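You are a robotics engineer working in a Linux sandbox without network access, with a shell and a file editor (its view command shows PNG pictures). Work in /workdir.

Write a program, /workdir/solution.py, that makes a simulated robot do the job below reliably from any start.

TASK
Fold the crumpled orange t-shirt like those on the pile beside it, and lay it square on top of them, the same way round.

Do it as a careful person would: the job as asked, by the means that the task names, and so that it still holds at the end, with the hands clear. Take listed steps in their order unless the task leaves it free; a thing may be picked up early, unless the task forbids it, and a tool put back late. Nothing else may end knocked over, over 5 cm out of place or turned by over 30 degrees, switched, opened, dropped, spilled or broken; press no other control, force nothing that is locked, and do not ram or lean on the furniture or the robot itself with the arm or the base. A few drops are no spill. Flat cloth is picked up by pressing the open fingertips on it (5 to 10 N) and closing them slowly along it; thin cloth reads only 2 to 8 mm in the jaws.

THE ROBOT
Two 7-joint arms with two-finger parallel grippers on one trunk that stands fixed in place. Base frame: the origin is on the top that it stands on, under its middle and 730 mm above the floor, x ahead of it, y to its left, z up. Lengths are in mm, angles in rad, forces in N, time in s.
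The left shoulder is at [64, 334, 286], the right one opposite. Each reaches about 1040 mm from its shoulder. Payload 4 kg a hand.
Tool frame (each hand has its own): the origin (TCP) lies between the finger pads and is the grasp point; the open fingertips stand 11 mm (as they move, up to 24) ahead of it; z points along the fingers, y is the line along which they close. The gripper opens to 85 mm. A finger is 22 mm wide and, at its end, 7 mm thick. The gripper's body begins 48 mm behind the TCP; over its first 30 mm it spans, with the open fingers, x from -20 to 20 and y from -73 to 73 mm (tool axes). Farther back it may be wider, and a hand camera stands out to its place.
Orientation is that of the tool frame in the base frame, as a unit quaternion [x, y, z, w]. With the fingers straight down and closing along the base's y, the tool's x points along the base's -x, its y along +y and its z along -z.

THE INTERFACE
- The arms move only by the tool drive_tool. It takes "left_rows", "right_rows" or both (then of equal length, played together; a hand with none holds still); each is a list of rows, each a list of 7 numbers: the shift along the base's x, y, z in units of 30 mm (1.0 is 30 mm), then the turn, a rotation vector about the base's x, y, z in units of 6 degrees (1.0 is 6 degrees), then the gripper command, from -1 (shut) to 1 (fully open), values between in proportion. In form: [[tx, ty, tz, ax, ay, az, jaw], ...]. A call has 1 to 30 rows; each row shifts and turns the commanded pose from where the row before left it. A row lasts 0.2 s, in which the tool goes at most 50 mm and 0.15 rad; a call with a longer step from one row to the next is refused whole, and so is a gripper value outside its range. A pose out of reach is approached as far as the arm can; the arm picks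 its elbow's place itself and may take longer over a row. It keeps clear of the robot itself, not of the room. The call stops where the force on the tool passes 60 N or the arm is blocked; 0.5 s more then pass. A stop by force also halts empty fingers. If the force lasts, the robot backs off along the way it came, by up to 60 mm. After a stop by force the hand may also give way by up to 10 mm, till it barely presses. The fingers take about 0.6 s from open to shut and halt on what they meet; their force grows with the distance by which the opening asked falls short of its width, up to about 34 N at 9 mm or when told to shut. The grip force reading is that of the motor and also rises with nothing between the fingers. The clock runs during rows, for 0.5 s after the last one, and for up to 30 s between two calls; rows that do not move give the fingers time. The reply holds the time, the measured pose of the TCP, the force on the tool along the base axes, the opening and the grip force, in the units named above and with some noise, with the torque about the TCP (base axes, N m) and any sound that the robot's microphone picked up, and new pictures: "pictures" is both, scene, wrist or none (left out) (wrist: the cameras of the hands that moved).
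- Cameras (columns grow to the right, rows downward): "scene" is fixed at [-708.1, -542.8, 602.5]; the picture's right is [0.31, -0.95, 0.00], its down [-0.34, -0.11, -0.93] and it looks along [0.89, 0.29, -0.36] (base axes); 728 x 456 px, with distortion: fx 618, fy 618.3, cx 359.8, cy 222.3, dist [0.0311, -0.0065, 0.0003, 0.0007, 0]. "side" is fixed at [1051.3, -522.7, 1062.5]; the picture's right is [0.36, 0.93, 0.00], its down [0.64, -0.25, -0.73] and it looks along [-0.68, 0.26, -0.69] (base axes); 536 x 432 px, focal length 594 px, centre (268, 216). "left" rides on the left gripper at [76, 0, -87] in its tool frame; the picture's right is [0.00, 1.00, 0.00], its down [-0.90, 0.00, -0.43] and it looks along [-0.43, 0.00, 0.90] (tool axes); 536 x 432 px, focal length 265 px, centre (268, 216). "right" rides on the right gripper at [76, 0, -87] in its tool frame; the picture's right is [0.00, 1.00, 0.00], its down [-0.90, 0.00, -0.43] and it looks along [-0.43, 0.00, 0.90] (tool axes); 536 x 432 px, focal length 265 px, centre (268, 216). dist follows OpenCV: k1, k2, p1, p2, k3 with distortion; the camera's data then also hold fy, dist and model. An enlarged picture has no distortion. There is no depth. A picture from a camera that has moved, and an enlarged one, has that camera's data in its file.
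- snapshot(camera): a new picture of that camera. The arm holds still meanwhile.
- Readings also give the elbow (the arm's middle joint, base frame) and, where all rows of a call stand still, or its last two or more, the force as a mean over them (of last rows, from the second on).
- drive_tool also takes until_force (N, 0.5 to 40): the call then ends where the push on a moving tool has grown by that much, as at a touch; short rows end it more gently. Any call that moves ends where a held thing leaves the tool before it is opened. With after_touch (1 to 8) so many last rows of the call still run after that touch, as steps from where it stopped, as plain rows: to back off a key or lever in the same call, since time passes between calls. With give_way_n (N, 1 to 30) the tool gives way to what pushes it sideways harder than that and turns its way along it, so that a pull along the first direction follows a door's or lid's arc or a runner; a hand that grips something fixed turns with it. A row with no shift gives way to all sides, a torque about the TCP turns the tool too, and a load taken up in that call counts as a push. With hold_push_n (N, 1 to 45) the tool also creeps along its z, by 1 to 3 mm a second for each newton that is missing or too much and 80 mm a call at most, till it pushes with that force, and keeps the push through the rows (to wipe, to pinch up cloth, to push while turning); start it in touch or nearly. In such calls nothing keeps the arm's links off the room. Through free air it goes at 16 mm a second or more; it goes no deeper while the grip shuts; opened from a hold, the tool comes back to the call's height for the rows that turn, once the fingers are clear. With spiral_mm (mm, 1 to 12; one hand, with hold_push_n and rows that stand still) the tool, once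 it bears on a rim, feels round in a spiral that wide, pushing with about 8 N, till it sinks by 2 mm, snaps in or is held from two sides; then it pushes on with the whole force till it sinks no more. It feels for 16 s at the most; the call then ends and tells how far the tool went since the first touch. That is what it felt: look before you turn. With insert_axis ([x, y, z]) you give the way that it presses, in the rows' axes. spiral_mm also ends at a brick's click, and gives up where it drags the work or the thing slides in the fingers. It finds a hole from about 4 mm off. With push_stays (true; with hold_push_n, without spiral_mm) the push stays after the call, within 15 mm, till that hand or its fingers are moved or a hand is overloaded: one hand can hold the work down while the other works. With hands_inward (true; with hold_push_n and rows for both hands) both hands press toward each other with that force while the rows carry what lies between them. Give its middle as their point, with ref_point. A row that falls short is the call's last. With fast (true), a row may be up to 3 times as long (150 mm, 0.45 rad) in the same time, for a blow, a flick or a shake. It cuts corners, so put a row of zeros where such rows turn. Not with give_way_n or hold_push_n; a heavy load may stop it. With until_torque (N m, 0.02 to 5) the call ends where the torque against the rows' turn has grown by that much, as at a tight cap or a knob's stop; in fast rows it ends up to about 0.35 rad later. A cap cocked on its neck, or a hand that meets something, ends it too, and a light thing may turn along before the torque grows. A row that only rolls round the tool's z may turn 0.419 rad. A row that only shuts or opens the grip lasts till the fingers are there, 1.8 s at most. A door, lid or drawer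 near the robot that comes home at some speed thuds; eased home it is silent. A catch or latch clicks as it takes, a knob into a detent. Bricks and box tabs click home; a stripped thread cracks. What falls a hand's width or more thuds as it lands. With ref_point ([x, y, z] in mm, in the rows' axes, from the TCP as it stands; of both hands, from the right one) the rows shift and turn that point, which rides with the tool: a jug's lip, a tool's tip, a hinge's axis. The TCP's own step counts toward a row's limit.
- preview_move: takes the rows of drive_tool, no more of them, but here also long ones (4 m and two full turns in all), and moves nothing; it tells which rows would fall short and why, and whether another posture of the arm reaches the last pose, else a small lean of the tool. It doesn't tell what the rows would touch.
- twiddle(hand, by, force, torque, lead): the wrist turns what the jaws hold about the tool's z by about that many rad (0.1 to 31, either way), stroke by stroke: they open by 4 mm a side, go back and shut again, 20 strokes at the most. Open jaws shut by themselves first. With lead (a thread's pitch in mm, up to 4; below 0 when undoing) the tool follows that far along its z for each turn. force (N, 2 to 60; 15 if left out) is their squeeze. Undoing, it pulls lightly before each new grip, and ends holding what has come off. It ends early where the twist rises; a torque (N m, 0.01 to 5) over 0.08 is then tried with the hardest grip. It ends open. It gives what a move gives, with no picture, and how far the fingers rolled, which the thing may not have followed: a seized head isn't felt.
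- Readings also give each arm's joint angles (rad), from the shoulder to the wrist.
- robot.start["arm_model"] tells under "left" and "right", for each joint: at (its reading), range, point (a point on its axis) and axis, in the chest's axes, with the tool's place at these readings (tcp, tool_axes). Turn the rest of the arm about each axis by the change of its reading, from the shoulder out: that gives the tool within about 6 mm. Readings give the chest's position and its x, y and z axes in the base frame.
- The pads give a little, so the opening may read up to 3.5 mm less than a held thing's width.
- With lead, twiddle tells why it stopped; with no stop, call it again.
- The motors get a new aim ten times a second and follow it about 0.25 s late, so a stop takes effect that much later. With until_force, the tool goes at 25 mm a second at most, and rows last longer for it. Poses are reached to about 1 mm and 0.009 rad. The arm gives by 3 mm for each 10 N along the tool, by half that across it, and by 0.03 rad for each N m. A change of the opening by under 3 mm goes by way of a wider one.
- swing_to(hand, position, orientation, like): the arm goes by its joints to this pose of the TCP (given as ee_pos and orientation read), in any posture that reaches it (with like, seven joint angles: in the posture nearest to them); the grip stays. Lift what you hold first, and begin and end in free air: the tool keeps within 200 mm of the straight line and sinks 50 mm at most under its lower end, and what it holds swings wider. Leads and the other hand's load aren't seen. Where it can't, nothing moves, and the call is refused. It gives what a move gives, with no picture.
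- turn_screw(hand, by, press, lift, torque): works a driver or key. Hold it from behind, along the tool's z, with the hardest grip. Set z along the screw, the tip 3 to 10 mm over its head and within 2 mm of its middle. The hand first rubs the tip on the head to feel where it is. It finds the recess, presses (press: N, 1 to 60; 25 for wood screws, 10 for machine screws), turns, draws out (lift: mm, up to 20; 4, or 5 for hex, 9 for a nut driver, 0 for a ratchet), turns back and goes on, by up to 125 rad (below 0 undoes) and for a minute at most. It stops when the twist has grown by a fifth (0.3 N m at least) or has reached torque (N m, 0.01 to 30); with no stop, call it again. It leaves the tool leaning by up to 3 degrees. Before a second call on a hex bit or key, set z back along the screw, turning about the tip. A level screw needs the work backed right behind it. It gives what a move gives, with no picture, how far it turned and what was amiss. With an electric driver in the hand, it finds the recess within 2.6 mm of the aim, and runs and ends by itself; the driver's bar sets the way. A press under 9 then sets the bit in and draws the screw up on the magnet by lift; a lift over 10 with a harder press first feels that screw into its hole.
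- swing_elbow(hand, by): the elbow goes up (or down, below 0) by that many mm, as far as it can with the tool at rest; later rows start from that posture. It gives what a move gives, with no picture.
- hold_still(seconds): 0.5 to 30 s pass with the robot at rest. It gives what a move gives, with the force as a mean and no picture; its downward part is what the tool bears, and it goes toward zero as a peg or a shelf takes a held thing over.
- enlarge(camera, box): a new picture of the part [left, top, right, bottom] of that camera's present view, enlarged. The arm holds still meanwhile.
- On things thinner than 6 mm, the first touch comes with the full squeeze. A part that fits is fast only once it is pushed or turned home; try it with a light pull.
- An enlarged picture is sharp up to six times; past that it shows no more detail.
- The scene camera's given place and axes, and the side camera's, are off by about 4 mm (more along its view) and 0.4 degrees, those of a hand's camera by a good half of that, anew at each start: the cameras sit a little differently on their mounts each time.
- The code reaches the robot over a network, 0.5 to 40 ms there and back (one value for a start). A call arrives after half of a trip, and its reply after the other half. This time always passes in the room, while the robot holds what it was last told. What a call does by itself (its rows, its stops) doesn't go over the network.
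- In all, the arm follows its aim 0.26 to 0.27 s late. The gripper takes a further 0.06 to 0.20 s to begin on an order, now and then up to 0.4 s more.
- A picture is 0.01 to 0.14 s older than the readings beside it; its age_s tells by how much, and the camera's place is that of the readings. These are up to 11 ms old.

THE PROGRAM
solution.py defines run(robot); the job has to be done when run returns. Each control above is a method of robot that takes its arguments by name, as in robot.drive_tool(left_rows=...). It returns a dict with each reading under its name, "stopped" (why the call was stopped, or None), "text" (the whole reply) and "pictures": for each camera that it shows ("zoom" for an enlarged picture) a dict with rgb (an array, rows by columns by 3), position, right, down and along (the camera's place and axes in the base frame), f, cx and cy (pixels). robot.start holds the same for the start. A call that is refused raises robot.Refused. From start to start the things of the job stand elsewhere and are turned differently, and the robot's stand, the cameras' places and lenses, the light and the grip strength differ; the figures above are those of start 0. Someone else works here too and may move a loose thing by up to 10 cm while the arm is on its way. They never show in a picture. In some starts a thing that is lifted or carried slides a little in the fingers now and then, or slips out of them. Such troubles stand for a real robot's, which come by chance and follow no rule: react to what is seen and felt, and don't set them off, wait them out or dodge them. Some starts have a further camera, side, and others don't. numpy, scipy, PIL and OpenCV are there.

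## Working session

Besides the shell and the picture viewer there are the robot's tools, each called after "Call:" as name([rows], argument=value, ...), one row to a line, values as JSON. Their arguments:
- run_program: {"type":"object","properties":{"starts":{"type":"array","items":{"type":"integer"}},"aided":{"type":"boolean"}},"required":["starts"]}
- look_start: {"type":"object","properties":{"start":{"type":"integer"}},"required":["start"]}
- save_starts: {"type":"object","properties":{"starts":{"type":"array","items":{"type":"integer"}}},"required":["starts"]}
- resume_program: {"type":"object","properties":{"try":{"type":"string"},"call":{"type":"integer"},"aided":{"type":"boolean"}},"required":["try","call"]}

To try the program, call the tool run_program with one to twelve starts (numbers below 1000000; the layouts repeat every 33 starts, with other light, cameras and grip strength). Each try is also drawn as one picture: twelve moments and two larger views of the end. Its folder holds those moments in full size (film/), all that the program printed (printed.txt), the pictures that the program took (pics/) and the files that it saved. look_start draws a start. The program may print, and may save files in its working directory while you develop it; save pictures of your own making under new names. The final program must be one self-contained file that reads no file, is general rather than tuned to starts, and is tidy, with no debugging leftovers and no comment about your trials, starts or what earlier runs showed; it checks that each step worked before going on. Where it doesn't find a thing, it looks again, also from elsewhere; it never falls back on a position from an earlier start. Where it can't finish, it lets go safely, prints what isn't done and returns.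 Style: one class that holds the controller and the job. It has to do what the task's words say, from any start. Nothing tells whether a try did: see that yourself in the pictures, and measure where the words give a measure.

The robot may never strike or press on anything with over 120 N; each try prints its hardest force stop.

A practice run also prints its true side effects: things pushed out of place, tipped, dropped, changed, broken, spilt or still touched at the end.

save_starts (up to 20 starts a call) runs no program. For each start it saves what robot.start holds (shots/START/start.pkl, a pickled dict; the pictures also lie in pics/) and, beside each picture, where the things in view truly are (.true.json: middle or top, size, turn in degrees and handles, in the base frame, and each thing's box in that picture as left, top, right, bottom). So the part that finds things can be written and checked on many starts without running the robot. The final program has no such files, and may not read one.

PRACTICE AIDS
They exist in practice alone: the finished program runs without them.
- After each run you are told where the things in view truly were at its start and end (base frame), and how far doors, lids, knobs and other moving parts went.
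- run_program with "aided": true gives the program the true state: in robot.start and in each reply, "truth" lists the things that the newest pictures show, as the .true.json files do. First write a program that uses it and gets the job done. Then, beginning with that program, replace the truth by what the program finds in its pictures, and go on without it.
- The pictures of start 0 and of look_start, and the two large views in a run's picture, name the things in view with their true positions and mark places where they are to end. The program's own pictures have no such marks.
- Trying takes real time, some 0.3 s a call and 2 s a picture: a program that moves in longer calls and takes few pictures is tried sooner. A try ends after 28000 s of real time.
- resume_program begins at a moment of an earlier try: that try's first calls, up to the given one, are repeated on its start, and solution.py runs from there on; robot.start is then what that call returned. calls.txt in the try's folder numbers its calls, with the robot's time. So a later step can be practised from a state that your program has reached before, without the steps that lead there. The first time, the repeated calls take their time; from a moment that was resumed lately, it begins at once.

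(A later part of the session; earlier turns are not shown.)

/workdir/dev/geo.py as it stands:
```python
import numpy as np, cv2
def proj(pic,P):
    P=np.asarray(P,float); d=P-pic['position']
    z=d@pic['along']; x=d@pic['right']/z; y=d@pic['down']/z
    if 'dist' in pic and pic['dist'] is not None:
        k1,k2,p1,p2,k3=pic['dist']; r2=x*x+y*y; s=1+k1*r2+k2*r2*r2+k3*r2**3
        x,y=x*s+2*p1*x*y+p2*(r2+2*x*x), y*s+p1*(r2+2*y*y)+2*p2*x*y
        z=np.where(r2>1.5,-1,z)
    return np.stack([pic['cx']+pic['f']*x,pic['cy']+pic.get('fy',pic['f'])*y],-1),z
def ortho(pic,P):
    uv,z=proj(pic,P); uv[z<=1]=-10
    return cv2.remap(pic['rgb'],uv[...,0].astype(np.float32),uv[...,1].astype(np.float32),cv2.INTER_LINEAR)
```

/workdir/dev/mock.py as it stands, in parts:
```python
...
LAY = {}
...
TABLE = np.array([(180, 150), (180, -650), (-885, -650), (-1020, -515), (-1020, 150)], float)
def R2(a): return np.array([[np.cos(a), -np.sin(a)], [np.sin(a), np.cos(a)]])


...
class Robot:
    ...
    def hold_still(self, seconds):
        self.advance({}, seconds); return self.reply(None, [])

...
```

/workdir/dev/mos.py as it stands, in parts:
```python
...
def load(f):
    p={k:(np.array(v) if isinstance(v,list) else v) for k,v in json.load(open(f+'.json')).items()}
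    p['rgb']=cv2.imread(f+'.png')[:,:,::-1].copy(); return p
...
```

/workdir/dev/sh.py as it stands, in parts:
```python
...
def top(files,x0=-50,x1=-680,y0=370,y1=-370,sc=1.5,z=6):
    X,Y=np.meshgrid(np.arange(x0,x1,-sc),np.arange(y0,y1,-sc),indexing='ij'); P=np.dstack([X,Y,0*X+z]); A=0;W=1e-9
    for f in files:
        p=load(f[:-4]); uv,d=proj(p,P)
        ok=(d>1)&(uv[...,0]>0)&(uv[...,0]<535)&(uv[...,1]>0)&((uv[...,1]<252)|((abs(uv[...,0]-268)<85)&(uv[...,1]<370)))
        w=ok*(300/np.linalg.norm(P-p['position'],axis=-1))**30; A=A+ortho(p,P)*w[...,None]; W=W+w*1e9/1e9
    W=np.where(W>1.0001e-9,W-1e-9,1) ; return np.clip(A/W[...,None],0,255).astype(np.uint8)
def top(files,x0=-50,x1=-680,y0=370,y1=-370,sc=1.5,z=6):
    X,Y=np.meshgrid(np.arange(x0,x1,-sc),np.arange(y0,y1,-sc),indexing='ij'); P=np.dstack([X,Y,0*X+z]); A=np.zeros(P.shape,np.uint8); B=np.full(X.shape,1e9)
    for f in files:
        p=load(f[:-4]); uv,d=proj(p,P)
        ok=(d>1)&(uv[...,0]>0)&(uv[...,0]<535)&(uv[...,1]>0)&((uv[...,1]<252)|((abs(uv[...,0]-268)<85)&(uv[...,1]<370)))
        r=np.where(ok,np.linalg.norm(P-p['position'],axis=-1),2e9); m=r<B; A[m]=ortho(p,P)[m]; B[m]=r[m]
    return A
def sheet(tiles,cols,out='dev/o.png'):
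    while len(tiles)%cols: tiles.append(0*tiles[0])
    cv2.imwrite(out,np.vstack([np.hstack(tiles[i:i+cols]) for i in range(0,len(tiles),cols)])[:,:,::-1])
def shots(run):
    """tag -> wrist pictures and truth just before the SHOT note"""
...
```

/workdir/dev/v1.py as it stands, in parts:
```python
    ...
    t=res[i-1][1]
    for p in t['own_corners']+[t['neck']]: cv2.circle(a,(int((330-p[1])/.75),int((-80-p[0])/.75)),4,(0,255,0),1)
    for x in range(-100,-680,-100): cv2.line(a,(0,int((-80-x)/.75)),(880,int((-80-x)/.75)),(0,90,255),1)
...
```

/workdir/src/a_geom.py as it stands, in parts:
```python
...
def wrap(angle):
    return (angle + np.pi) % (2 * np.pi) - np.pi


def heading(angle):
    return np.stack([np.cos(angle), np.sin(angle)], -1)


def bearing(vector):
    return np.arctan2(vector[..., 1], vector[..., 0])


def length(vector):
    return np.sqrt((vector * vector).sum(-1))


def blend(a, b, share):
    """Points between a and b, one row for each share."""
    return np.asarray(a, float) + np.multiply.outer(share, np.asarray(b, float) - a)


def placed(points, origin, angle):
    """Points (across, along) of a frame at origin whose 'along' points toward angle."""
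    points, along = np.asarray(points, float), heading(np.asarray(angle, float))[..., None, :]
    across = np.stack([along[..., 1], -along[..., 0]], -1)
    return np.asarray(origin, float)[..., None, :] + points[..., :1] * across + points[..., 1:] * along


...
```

View /workdir/dev/o.png

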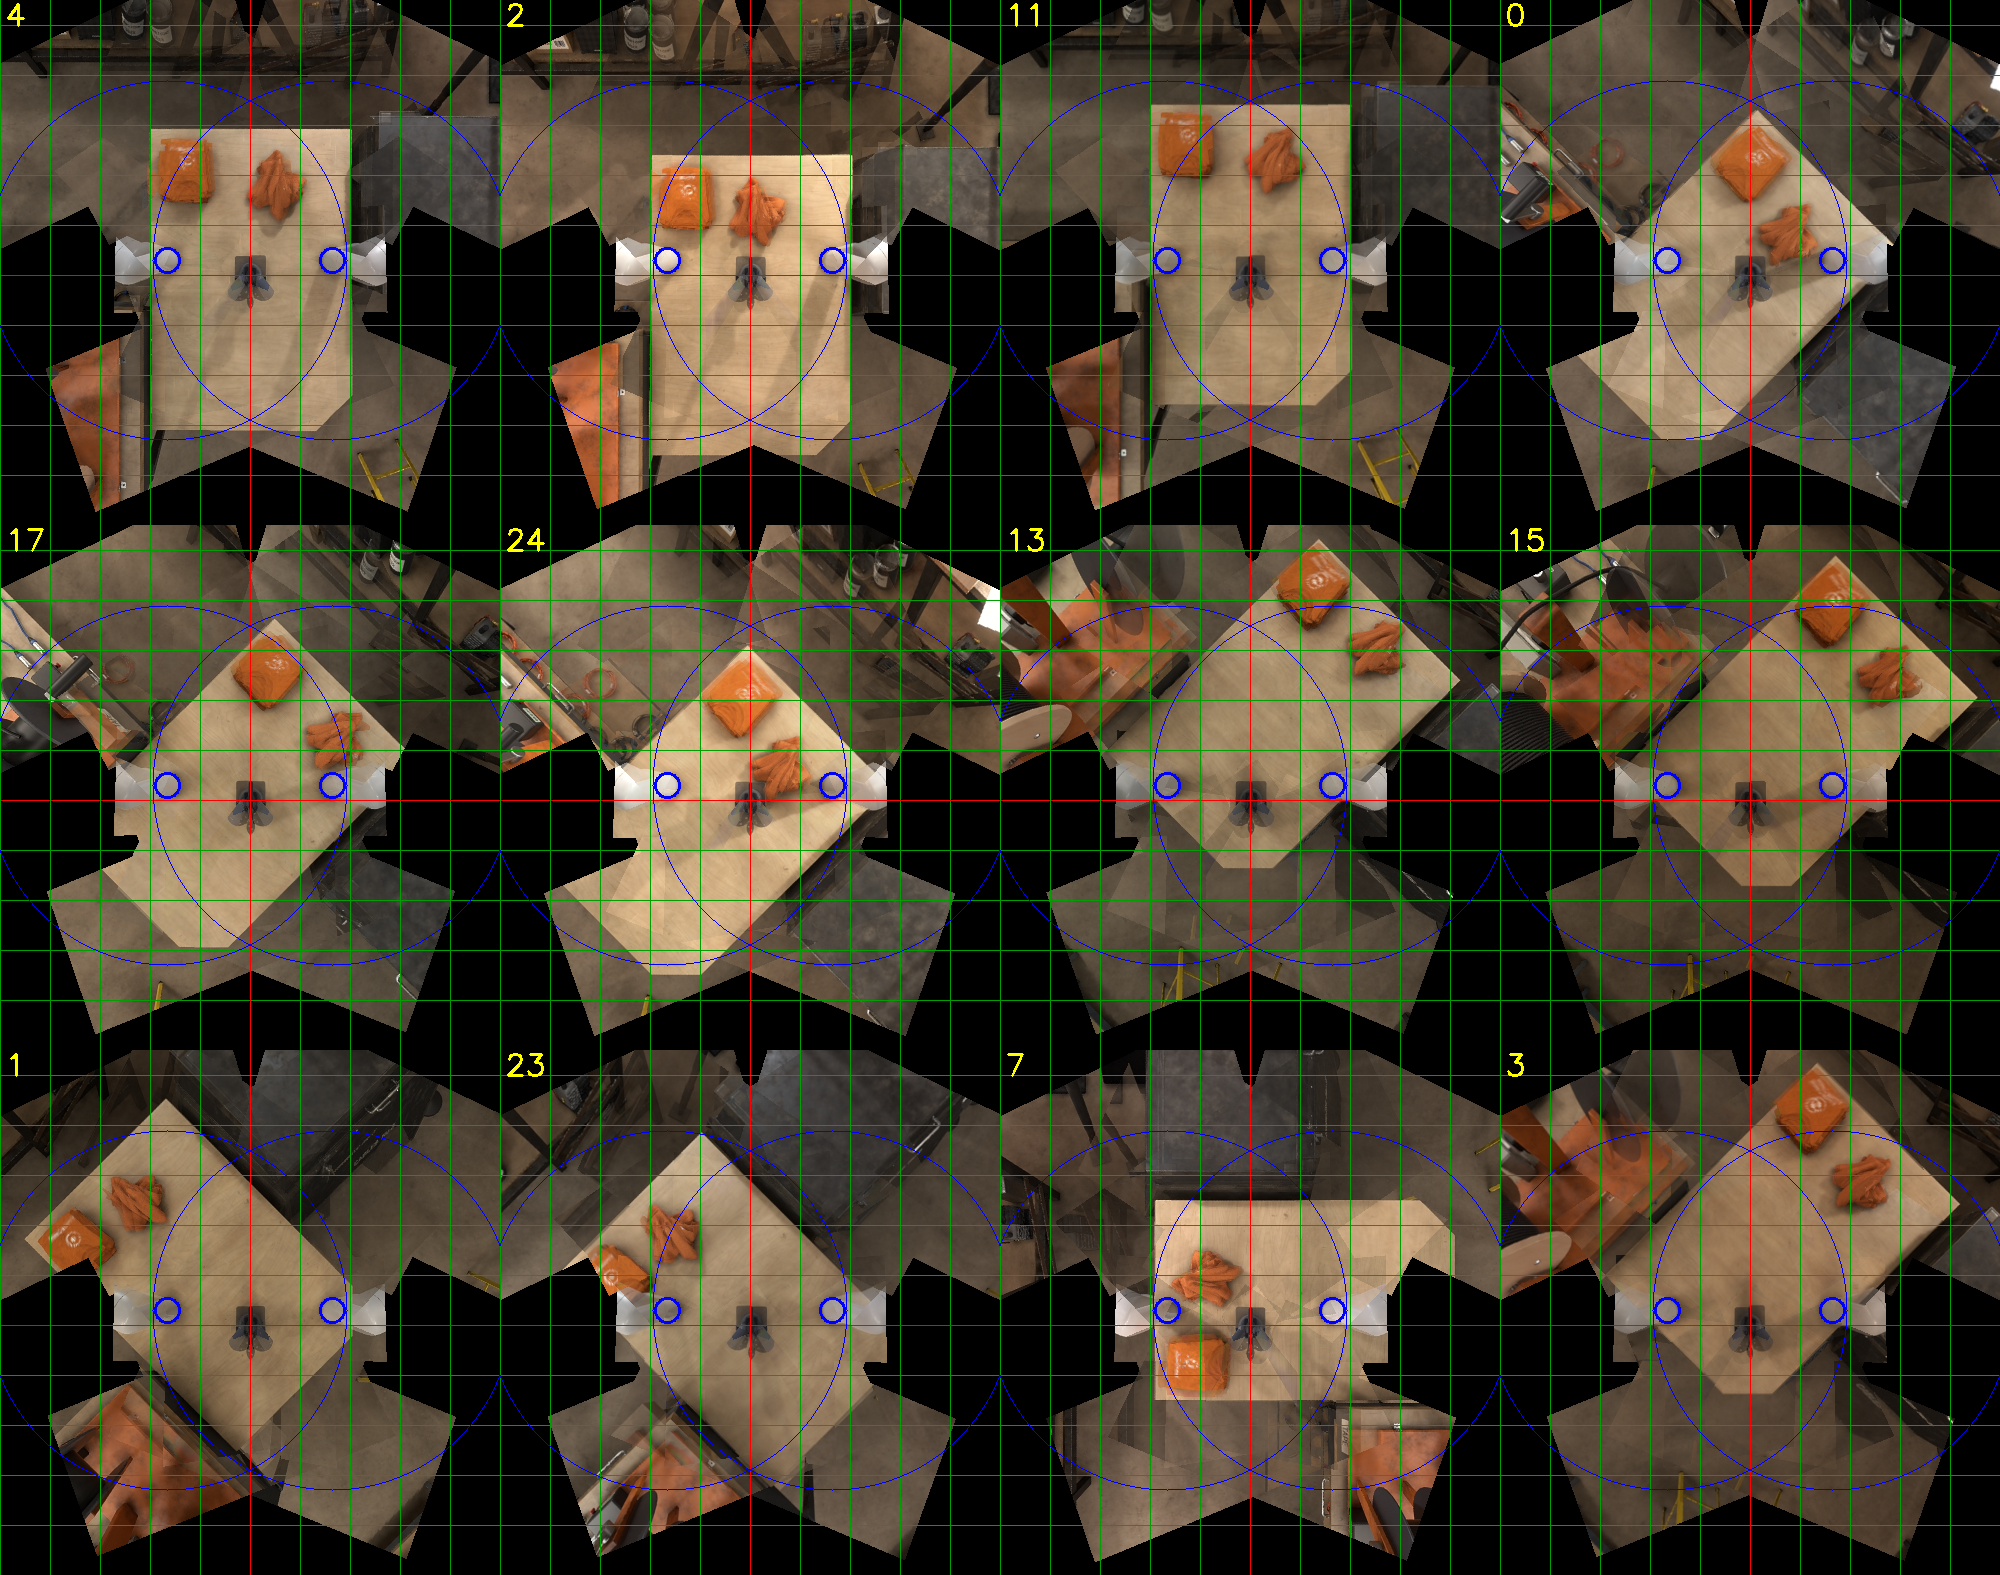

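```bash
cd /workdir && python3 - <<'E'
import sys; sys.path.insert(0,'dev')
from sh import *
tiles=[]
for run,i in [('runs/007_start8',2),('runs/007_start16',2),('runs/007_start12',2),('runs/007_start32',3)]:
    wr,res=shots(run)
    a=top(wr[i],x0=-100,x1=-660,y0=320,y1=-320,sc=.7,z=4)
    for v in range(-600,-99,100): cv2.line(a,(0,int((-100-v)/.7)),(a.shape[1],int((-100-v)/.7)),(0,200,0),1); cv2.putText(a,str(v),(0,int((-100-v)/.7)+12),0,.45,(0,255,0),1)
    for v in range(-300,301,100): cv2.line(a,(int((320-v)/.7),0),(int((320-v)/.7),a.shape[0]),(0,200,0),1); cv2.putText(a,str(v),(int((320-v)/.7),28),0,.45,(0,255,0),1)
    t=res[i-1][1]; print(run,t['own_corners'],t['neck'])
    for p in t['own_corners']+[t['neck']]: cv2.circle(a,(int((320-p[1])/.7),int((-100-p[0])/.7)),4,(0,0,255),-1)
    tiles.append(a)
sheet(tiles,2)
E
```

```text
runs/007_start8 [[-285.0, 74.0, 1.0], [-196.0, 266.0, 9.0], [-516.0, 89.0, 7.0], [-173.0, -257.0, 1.0]] [-421.0, -172.0, 2.0]
runs/007_start16 [[-336.0, 67.0, 5.0], [-233.0, 286.0, 9.0], [-539.0, 86.0, 6.0], [-127.0, -220.0, 5.0]] [-399.0, -163.0, 2.0]
runs/007_start12 [[-328.0, 30.0, 8.0], [-180.0, 197.0, 19.0], [-509.0, 82.0, 7.0], [-184.0, -267.0, 16.0]] [-421.0, -188.0, 2.0]
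runs/007_start32 [[-187.0, 132.0, 2.0], [-213.0, -197.0, 11.0], [-563.0, -186.0, 1.0], [-542.0, 191.0, 1.0]] [-630.0, 20.0, -15.0]
```

View /workdir/dev/o.png

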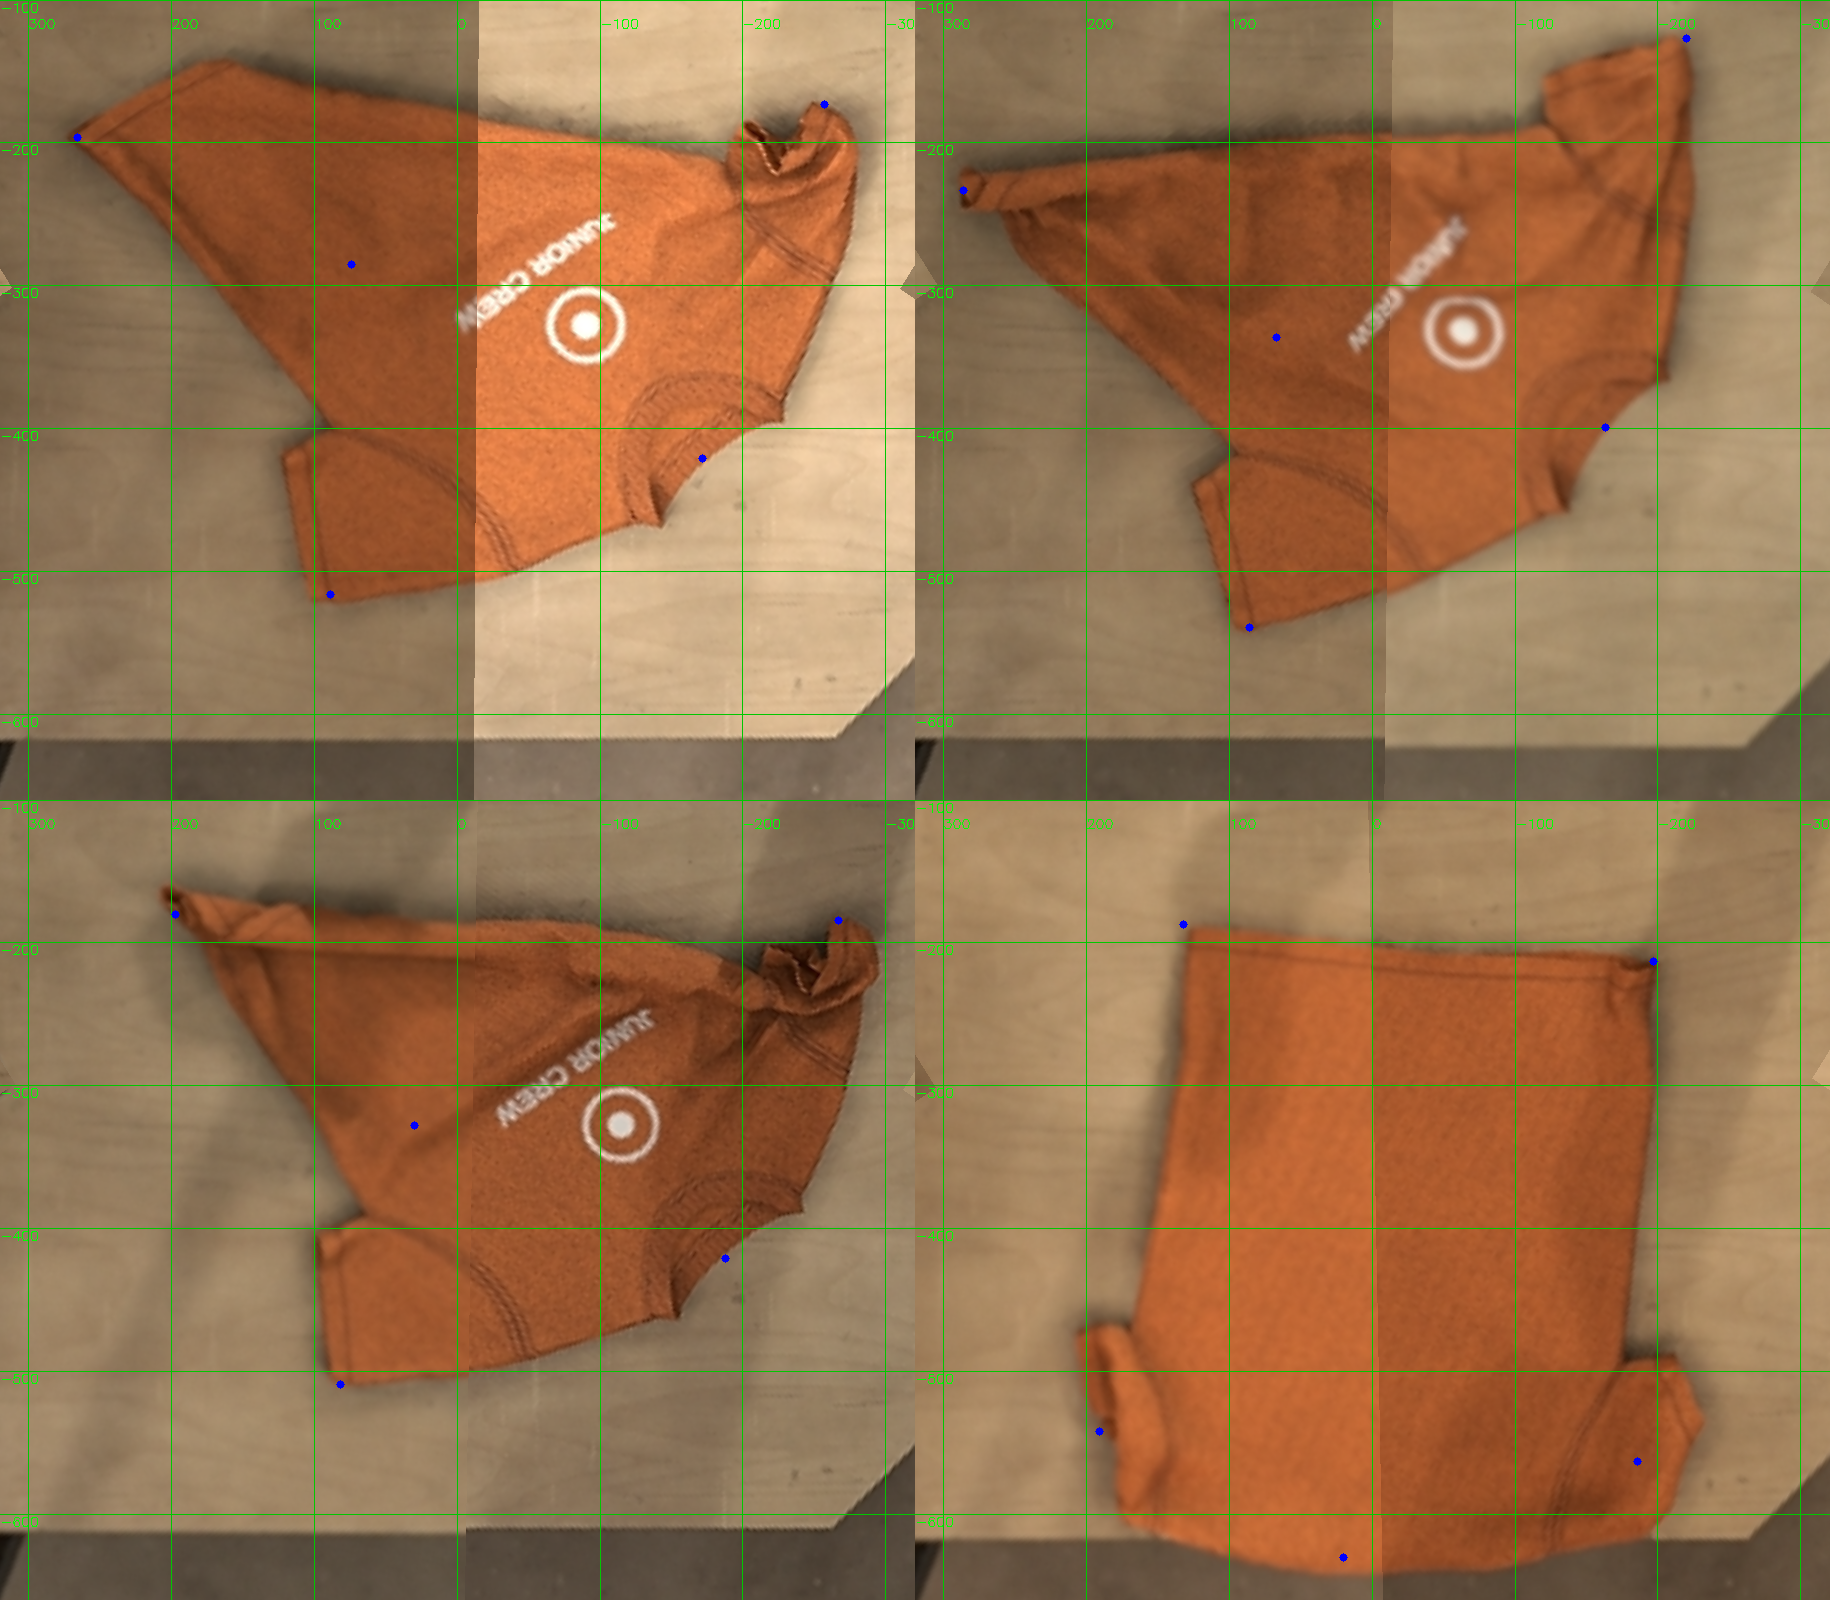

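```bash
cd /workdir && python3 - <<'E'
import sys,glob; sys.path.insert(0,'dev')
import numpy as np,cv2
from mos import load,proj
from mock import LAY,TABLE,R2
rows=[]
for f in sorted(glob.glob('runs/00[57]*/pics/*_[lr]*.png')):
    if '/000_' in f: continue
    s=int(f.split('start')[1].split('/')[0]); x,y,a=LAY[s%33]
    T=((TABLE-(x,y))@R2(np.radians(a))).astype(np.float32); p=load(f[:-4])
    v,u=np.mgrid[0:250:3,0:536:3]; ray=p['along']+((u-p['cx'])/p['f'])[...,None]*p['right']+((v-p['cy'])/p['f'])[...,None]*p['down']
    P=p['position']+ray*(-p['position'][2]/np.minimum(ray[...,2],-1e-3))[...,None]
    m=np.zeros((600,600),np.uint8); cv2.fillPoly(m,[((T+1200)/4).astype(np.int32)],1); m=cv2.erode(m,np.ones((9,9)))
    ij=np.clip((P[...,:2]+1200)/4,0,599).astype(int); on=m[ij[...,1],ij[...,0]]>0
    im=cv2.GaussianBlur(p['rgb'],(0,0),1).astype(float)[v,u]+2
    rg=np.log(im[...,0]/im[...,1]); gb=np.log(im[...,1]/im[...,2])
    if on.sum()<1500: continue
    w=on&(rg<.42)&(gb>.12); c=on&(rg>=.42)
    if c.sum()>300: rows.append((s,f.split('_')[-1][0]=='l',*np.percentile(rg[w],[5,50,95]),*np.percentile(rg[c],[10,50,95]),*np.percentile(gb[w],[5,50,95]),*np.percentile(gb[c],[10,50,95]),*np.percentile(im[...,1][w],[3,50,97])))
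rows=np.array(rows); np.set_printoptions(precision=2,suppress=True,linewidth=200)
for s in np.unique(rows[:,0]):
    for l in (0,1):
        r=rows[(rows[:,0]==s)&(rows[:,1]==l)]
        if len(r): print(np.median(r,0))
E
```

```text
[  0.     0.     0.13   0.15   0.21   0.52   0.6    0.65   0.18   0.21   0.25   0.54   0.8    0.86 103.   157.5  177.5 ]
[  0.     1.     0.14   0.17   0.25   0.57   0.64   0.69   0.2    0.25   0.29   0.56   0.78   0.91  83.5  141.   163.5 ]
[  1.     0.     0.15   0.18   0.22   0.59   0.66   0.79   0.24   0.29   0.31   0.59   0.75   1.03  85.   130.   148.  ]
[  1.     1.     0.16   0.19   0.24   0.58   0.65   0.73   0.27   0.32   0.34   0.6    0.71   0.92  93.   133.5  145.5 ]
[  2.     0.     0.16   0.21   0.26   0.55   0.67   0.75   0.24   0.29   0.33   0.57   0.72   0.96 113.   170.5  205.5 ]
[  2.     1.     0.15   0.19   0.25   0.54   0.66   0.73   0.23   0.28   0.32   0.58   0.68   0.95 128.   183.   214.  ]
[  3.     0.     0.23   0.26   0.3    0.59   0.73   0.8    0.29   0.33   0.36   0.56   0.8    1.05  81.5  125.   142.  ]
[  3.     1.     0.14   0.22   0.24   0.62   0.69   0.82   0.17   0.29   0.32   0.6    0.71   1.1   85.   121.   150.  ]
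[  4.     0.     0.15   0.18   0.23   0.57   0.64   0.7    0.19   0.24   0.27   0.52   0.64   0.88 102.5  149.5  177.  ]
[  4.     1.     0.12   0.15   0.19   0.57   0.62   0.66   0.18   0.25   0.27   0.55   0.65   0.89  95.   137.   163.  ]
[  5.     0.     0.15   0.17   0.21   0.58   0.61   0.65   0.25   0.3    0.33   0.59   0.64   0.69 109.5  151.5  179.  ]
[  5.     1.     0.16   0.2    0.22   0.61   0.64   0.66   0.26   0.32   0.34   0.63   0.68   0.73  86.   119.   147.  ]
[  7.     0.     0.17   0.18   0.23   0.58   0.65   0.76   0.22   0.27   0.29   0.56   0.64   0.93  76.16 124.   151.  ]
[  7.     1.     0.18   0.2    0.25   0.58   0.66   0.71   0.23   0.25   0.29   0.6    0.82   0.9  110.   163.5  187.5 ]
[  8.     0.     0.15   0.16   0.2    0.56   0.58   0.62   0.2    0.24   0.28   0.53   0.58   0.61 112.   172.   193.5 ]
[  8.     1.     0.16   0.19   0.21   0.6    0.62   0.64   0.25   0.28   0.3    0.57   0.62   0.65  85.   122.   142.  ]
[  9.     0.     0.23   0.26   0.3    0.66   0.7    0.75   0.28   0.32   0.35   0.61   0.67   0.74  90.   124.5  150.  ]
[  9.     1.     0.2    0.23   0.26   0.64   0.66   0.7    0.26   0.28   0.32   0.59   0.65   0.71  76.26 105.   124.  ]
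[ 10.     0.     0.1    0.12   0.17   0.52   0.55   0.59   0.17   0.22   0.26   0.5    0.54   0.58 123.5  169.5  200.5 ]
[ 10.     1.     0.11   0.13   0.17   0.55   0.57   0.62   0.18   0.21   0.23   0.5    0.54   0.59  91.   125.   146.  ]
[ 11.     0.     0.18   0.2    0.25   0.59   0.67   0.78   0.24   0.29   0.33   0.57   0.73   0.99  93.   144.5  159.5 ]
[ 11.     1.     0.14   0.17   0.21   0.56   0.63   0.69   0.23   0.28   0.3    0.57   0.74   0.95  89.17 132.   149.5 ]
[ 12.     0.     0.14   0.17   0.21   0.58   0.62   0.67   0.21   0.25   0.28   0.55   0.6    0.68  88.5  125.5  148.  ]
[ 12.     1.     0.14   0.16   0.19   0.57   0.59   0.63   0.24   0.26   0.28   0.56   0.6    0.66  92.   132.   154.  ]
[ 13.     0.     0.15   0.17   0.23   0.57   0.65   0.73   0.23   0.27   0.3    0.57   0.77   0.95  86.   146.   160.  ]
[ 13.     1.     0.12   0.16   0.19   0.59   0.64   0.75   0.21   0.28   0.31   0.61   0.71   1.08  91.   130.   144.  ]
[ 14.     0.     0.18   0.21   0.25   0.61   0.65   0.69   0.27   0.31   0.34   0.61   0.66   0.7   98.5  136.   157.5 ]
[ 14.     1.     0.19   0.22   0.25   0.63   0.66   0.7    0.28   0.33   0.36   0.65   0.71   0.78  73.   100.   119.  ]
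[ 15.     0.     0.21   0.25   0.3    0.6    0.73   0.79   0.35   0.38   0.42   0.66   0.97   1.16  75.5  120.   144.5 ]
[ 15.     1.     0.13   0.2    0.24   0.64   0.69   0.87   0.2    0.32   0.35   0.67   0.76   1.2   85.   124.   151.  ]
[ 16.     0.     0.14   0.16   0.2    0.56   0.59   0.63   0.23   0.27   0.3    0.56   0.62   0.66  99.5  142.   160.5 ]
[ 16.     1.     0.16   0.18   0.2    0.59   0.61   0.64   0.26   0.28   0.31   0.58   0.63   0.68  83.   120.   139.  ]
[ 17.     0.     0.12   0.14   0.19   0.55   0.61   0.67   0.22   0.25   0.28   0.63   0.88   0.92 103.5  155.   176.5 ]
[ 17.     1.     0.16   0.19   0.23   0.6    0.66   0.72   0.25   0.3    0.33   0.68   0.85   0.98  98.   140.5  157.5 ]
[ 20.     0.     0.15   0.17   0.2    0.58   0.61   0.69   0.27   0.3    0.32   0.58   0.64   0.78  89.   136.   148.  ]
[ 20.     1.     0.22   0.24   0.26   0.65   0.68   0.73   0.33   0.35   0.37   0.65   0.71   0.79  67.42  96.   111.  ]
[ 23.     0.     0.15   0.17   0.24   0.57   0.66   0.78   0.19   0.24   0.28   0.53   0.67   0.93  76.   132.   153.  ]
[ 23.     1.     0.13   0.15   0.18   0.53   0.59   0.67   0.19   0.25   0.28   0.5    0.59   0.69 104.6  144.   173.  ]
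[ 24.     0.     0.14   0.19   0.26   0.51   0.6    0.7    0.24   0.28   0.33   0.61   0.83   0.94 112.45 175.   204.  ]
[ 24.     1.     0.14   0.17   0.26   0.56   0.63   0.68   0.2    0.27   0.33   0.59   0.82   0.94 100.5  162.   193.5 ]
[ 28.     0.     0.18   0.21   0.26   0.61   0.67   0.72   0.26   0.31   0.33   0.6    0.77   0.86  89.34 128.5  150.5 ]
[ 28.     1.     0.21   0.23   0.25   0.64   0.67   0.75   0.28   0.31   0.33   0.6    0.66   0.8   80.   121.   138.  ]
[ 31.     0.     0.18   0.2    0.25   0.6    0.64   0.69   0.29   0.34   0.37   0.64   0.69   0.75 110.5  154.   179.5 ]
[ 31.     1.     0.21   0.24   0.27   0.64   0.67   0.71   0.29   0.33   0.35   0.62   0.68   0.73  92.   131.   153.  ]
[ 32.     0.     0.2    0.23   0.26   0.62   0.64   0.69   0.29   0.32   0.36   0.62   0.67   0.71  90.   132.   155.  ]
[ 32.     1.     0.18   0.2    0.25   0.59   0.63   0.68   0.25   0.31   0.34   0.6    0.65   0.69 110.5  152.5  180.5 ]
```

```bash
cd /workdir && cp solution.py dev/sol007.py && cat > solution.py <<'E'
import time


def run(robot):
    t = time.time()
    robot.hold_still(seconds=20)
    print(round(t) % 10000, round(time.time()) % 10000)
E
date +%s | tail -c 5
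```

```text
0508
```

Call:
run_program(starts=[4], aided=true)

```text
start 4: the program ran to its end; ended at 21 s after 1 calls; force stops 0; side effects: none; picture: runs/008_start4/film.png
truly, at the start (base frame, mm): orange junior crew t-shirt middle [345.0, -110.0, 26.0], its own corners (two of the hem, then the upper outer ends) [[324.0, -54.0, 6.0], [370.0, -82.0, 2.0], [311.0, -118.0, 1.0], [491.0, -114.0, 7.0]], the middle of its top edge [382.0, -151.0, 2.0], 20% lying open; folded orange t-shirt middle [403.0, 247.0, 52.0], turned 90.0 degrees; folded orange t-shirt middle [403.0, 246.0, 31.0], turned 91.0 degrees; folded orange t-shirt middle [400.0, 254.0, 10.0], turned 89.0 degrees
truly, at the end (base frame, mm): orange junior crew t-shirt middle [345.0, -110.0, 26.0], its own corners (two of the hem, then the upper outer ends) [[324.0, -54.0, 6.0], [370.0, -82.0, 2.0], [311.0, -118.0, 1.0], [491.0, -114.0, 7.0]], the middle of its top edge [382.0, -151.0, 2.0], 20% lying open; folded orange t-shirt middle [403.0, 247.0, 52.0], turned 90.0 degrees; folded orange t-shirt middle [403.0, 246.0, 31.0], turned 91.0 degrees; folded orange t-shirt middle [400.0, 254.0, 10.0], turned 89.0 degrees
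626 667
```

Call:
run_program(starts=[5], aided=true)

```text
start 5: the program ran to its end; ended at 21 s after 1 calls; force stops 0; side effects: none; picture: runs/009_start5/film.png
truly, at the start (base frame, mm): orange junior crew t-shirt middle [359.0, -127.0, 26.0], its own corners (two of the hem, then the upper outer ends) [[360.0, -68.0, 6.0], [392.0, -110.0, 2.0], [324.0, -123.0, 1.0], [493.0, -184.0, 7.0]], the middle of its top edge [378.0, -179.0, 2.0], 20% lying open; folded orange t-shirt middle [403.0, 247.0, 52.0], turned 90.0 degrees; folded orange t-shirt middle [403.0, 246.0, 31.0], turned 91.0 degrees; folded orange t-shirt middle [400.0, 254.0, 10.0], turned 89.0 degrees
truly, at the end (base frame, mm): orange junior crew t-shirt middle [359.0, -127.0, 26.0], its own corners (two of the hem, then the upper outer ends) [[360.0, -68.0, 6.0], [392.0, -110.0, 2.0], [324.0, -123.0, 1.0], [493.0, -184.0, 7.0]], the middle of its top edge [378.0, -179.0, 2.0], 20% lying open; folded orange t-shirt middle [403.0, 247.0, 52.0], turned 90.0 degrees; folded orange t-shirt middle [403.0, 246.0, 31.0], turned 91.0 degrees; folded orange t-shirt middle [400.0, 254.0, 10.0], turned 89.0 degrees
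725 765
```

```bash
cd /workdir && cat > src/b_sight.py <<'E'


# Half the flat shirt's outline (across, along) from the hem's middle: hem, side, sleeve, shoulder, collar.
OUTLINE = np.array([(0, 0), (167, 0), (172, 275), (216, 264), (270, 358), (150, 436), (56, 481), (28, 469), (0, 465)], float)
EMBLEM = np.array([0.0, 342.0])
MIRROR = np.array([-1.0, 1.0])
CELL = 2.5


def grid(centre, reach, cell=CELL):
    steps = np.arange(-reach, reach + cell / 2, cell)
    return np.stack(np.meshgrid(centre[0] + steps, centre[1] + steps, indexing="ij"), -1)


def sample(field, cells, points):
    """The values of a field over a grid at any points; zero outside the grid."""
    index = (points - cells[0, 0]) / (cells[1, 0, 0] - cells[0, 0, 0])
    return ndimage.map_coordinates(np.asarray(field, np.float32), np.moveaxis(index, -1, 0), order=1)


def project(picture, points):
    """The pixels at which a picture shows these points; far off for points behind the camera."""
    seen = (points - np.asarray(picture["position"])) @ np.array([picture["right"], picture["down"], picture["along"]]).T
    pixels = seen[..., :2] / np.maximum(seen[..., 2:], 1e-3) * picture["f"] + [picture["cx"], picture["cy"]]
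    return np.clip(pixels, -1e4, 1e4).astype(np.float32)


def overhead(picture, image, cells, z):
    """An image of a picture's size, drawn on a level grid at height z."""
    return cv2.remap(image, project(picture, np.dstack([cells, np.full(cells.shape[:2], z)])), None, cv2.INTER_LINEAR)


def tints(picture):
    """For each pixel: log red over green, log green over blue, and log green."""
    logs = np.log(cv2.GaussianBlur(np.asarray(picture["rgb"], np.float32), (0, 0), 0.7) + 2)
    return np.dstack([logs[..., 0] - logs[..., 1], logs[..., 1] - logs[..., 2], logs[..., 1]])


def materials(picture):
    """For each pixel, whether it shows orange cloth, bare wood, or something pale like the print."""
    red, yellow, light = np.moveaxis(tints(picture), -1, 0)
    orange = (red > 0.42) & (yellow > 0.3) & (light > 3.0)
    wood = (red <= 0.42) & (red + yellow > 0.26) & (light > 3.9)
    return np.dstack([orange, wood, (red < 0.36) & (light > 4.5)]).astype(np.float32)


def hidden(picture, centres, radii):
    """The pixels that these spheres cover."""
    mask = np.zeros(picture["rgb"].shape[:2], np.uint8)
    for centre, radius in zip(centres, radii):
        sight = centre - picture["position"]
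        if sight @ picture["along"] > radius:
            rim = np.linalg.svd(sight[None])[2][1:]
            ring = centre + radius * heading(np.linspace(0, 2 * np.pi, 14)) @ rim
            cv2.fillConvexPoly(mask, project(picture, ring).astype(np.int32), 1)
    return mask > 0


def biggest(mask):
    labels, count = ndimage.label(mask)
    return labels == 1 + np.argmax(np.bincount(labels.ravel(), minlength=2)[1:]) if count else mask


def rim_points(line, spacing=8.0):
    """Points along a line that runs anticlockwise round a shape, and the outward normal at each."""
    points, normals = [], []
    for a, b in zip(line, line[1:]):
        count = max(1, round(length(b - a) / spacing))
        points.append(blend(a, b, (np.arange(count) + 0.5) / count))
        normals.append(np.tile(heading(bearing(b - a) - np.pi / 2), (count, 1)))
    return np.vstack(points), np.vstack(normals)


def fit_outline(cells, field, line, angles):
    """The origin and angle at which a line best follows the rim of a field (1 in, -1 out), and how well."""
    points, normals = rim_points(line)
    middle, cell = points.mean(0), cells[1, 0, 0] - cells[0, 0, 0]
    field = np.asarray(field, np.float32)

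    def probes(gap):
        return np.vstack([points - gap * normals, points + gap * normals]) - middle

    signs = np.repeat([0.5, -0.5], len(points)) / len(points)
    rough = cv2.GaussianBlur(field, (0, 0), 7 / cell)[::2, ::2]
    half, tries = int(length(probes(11)).max() / cell / 2) + 2, []
    padded = np.pad(rough, half)
    for angle in angles:
        stamp = np.zeros((2 * half + 1, 2 * half + 1), np.float32)
        np.add.at(stamp, tuple(np.round(placed(probes(11), (0, 0), angle) / cell / 2 + half).astype(int).T), signs)
        _, score, _, (column, row) = cv2.minMaxLoc(cv2.matchTemplate(padded, stamp, cv2.TM_CCORR))
        tries.append((score, *cells[2 * row, 2 * column], angle))
    fine, pairs = cv2.GaussianBlur(field, (0, 0), 3.5 / cell), probes(7)
    first = np.array(max(tries)[1:])
    best = optimize.minimize(lambda guess: -signs @ sample(fine, cells, placed(pairs, guess[:2], guess[2])), first,
                             method="Nelder-Mead", options={"initial_simplex": first + np.eye(4, 3) * [5, 5, 0.04], "xatol": 0.01})
    return placed([-middle], best.x[:2], best.x[2])[0], wrap(best.x[2]), -best.fun
E
cat > dev/t2.py <<'E'
import sys,glob,time; sys.path.insert(0,'dev')
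exec(open('src/a_geom.py').read()+open('src/b_sight.py').read())
from mos import load
from sh import shots,sheet
tiles=[]
for run,i,k in [('007_start8',1,0),('007_start8',1,1),('007_start9',2,0),('007_start10',2,1),('007_start20',1,0),('007_start32',0,0)]:
    wr,res=shots('runs/'+run); p=load(wr[i][k][:-4]); m=materials(p)
    tiles+= [p['rgb'],(m*255).astype(np.uint8)]
sheet(tiles,4)
E
python3 dev/t2.py
```

```text
(no output)
```

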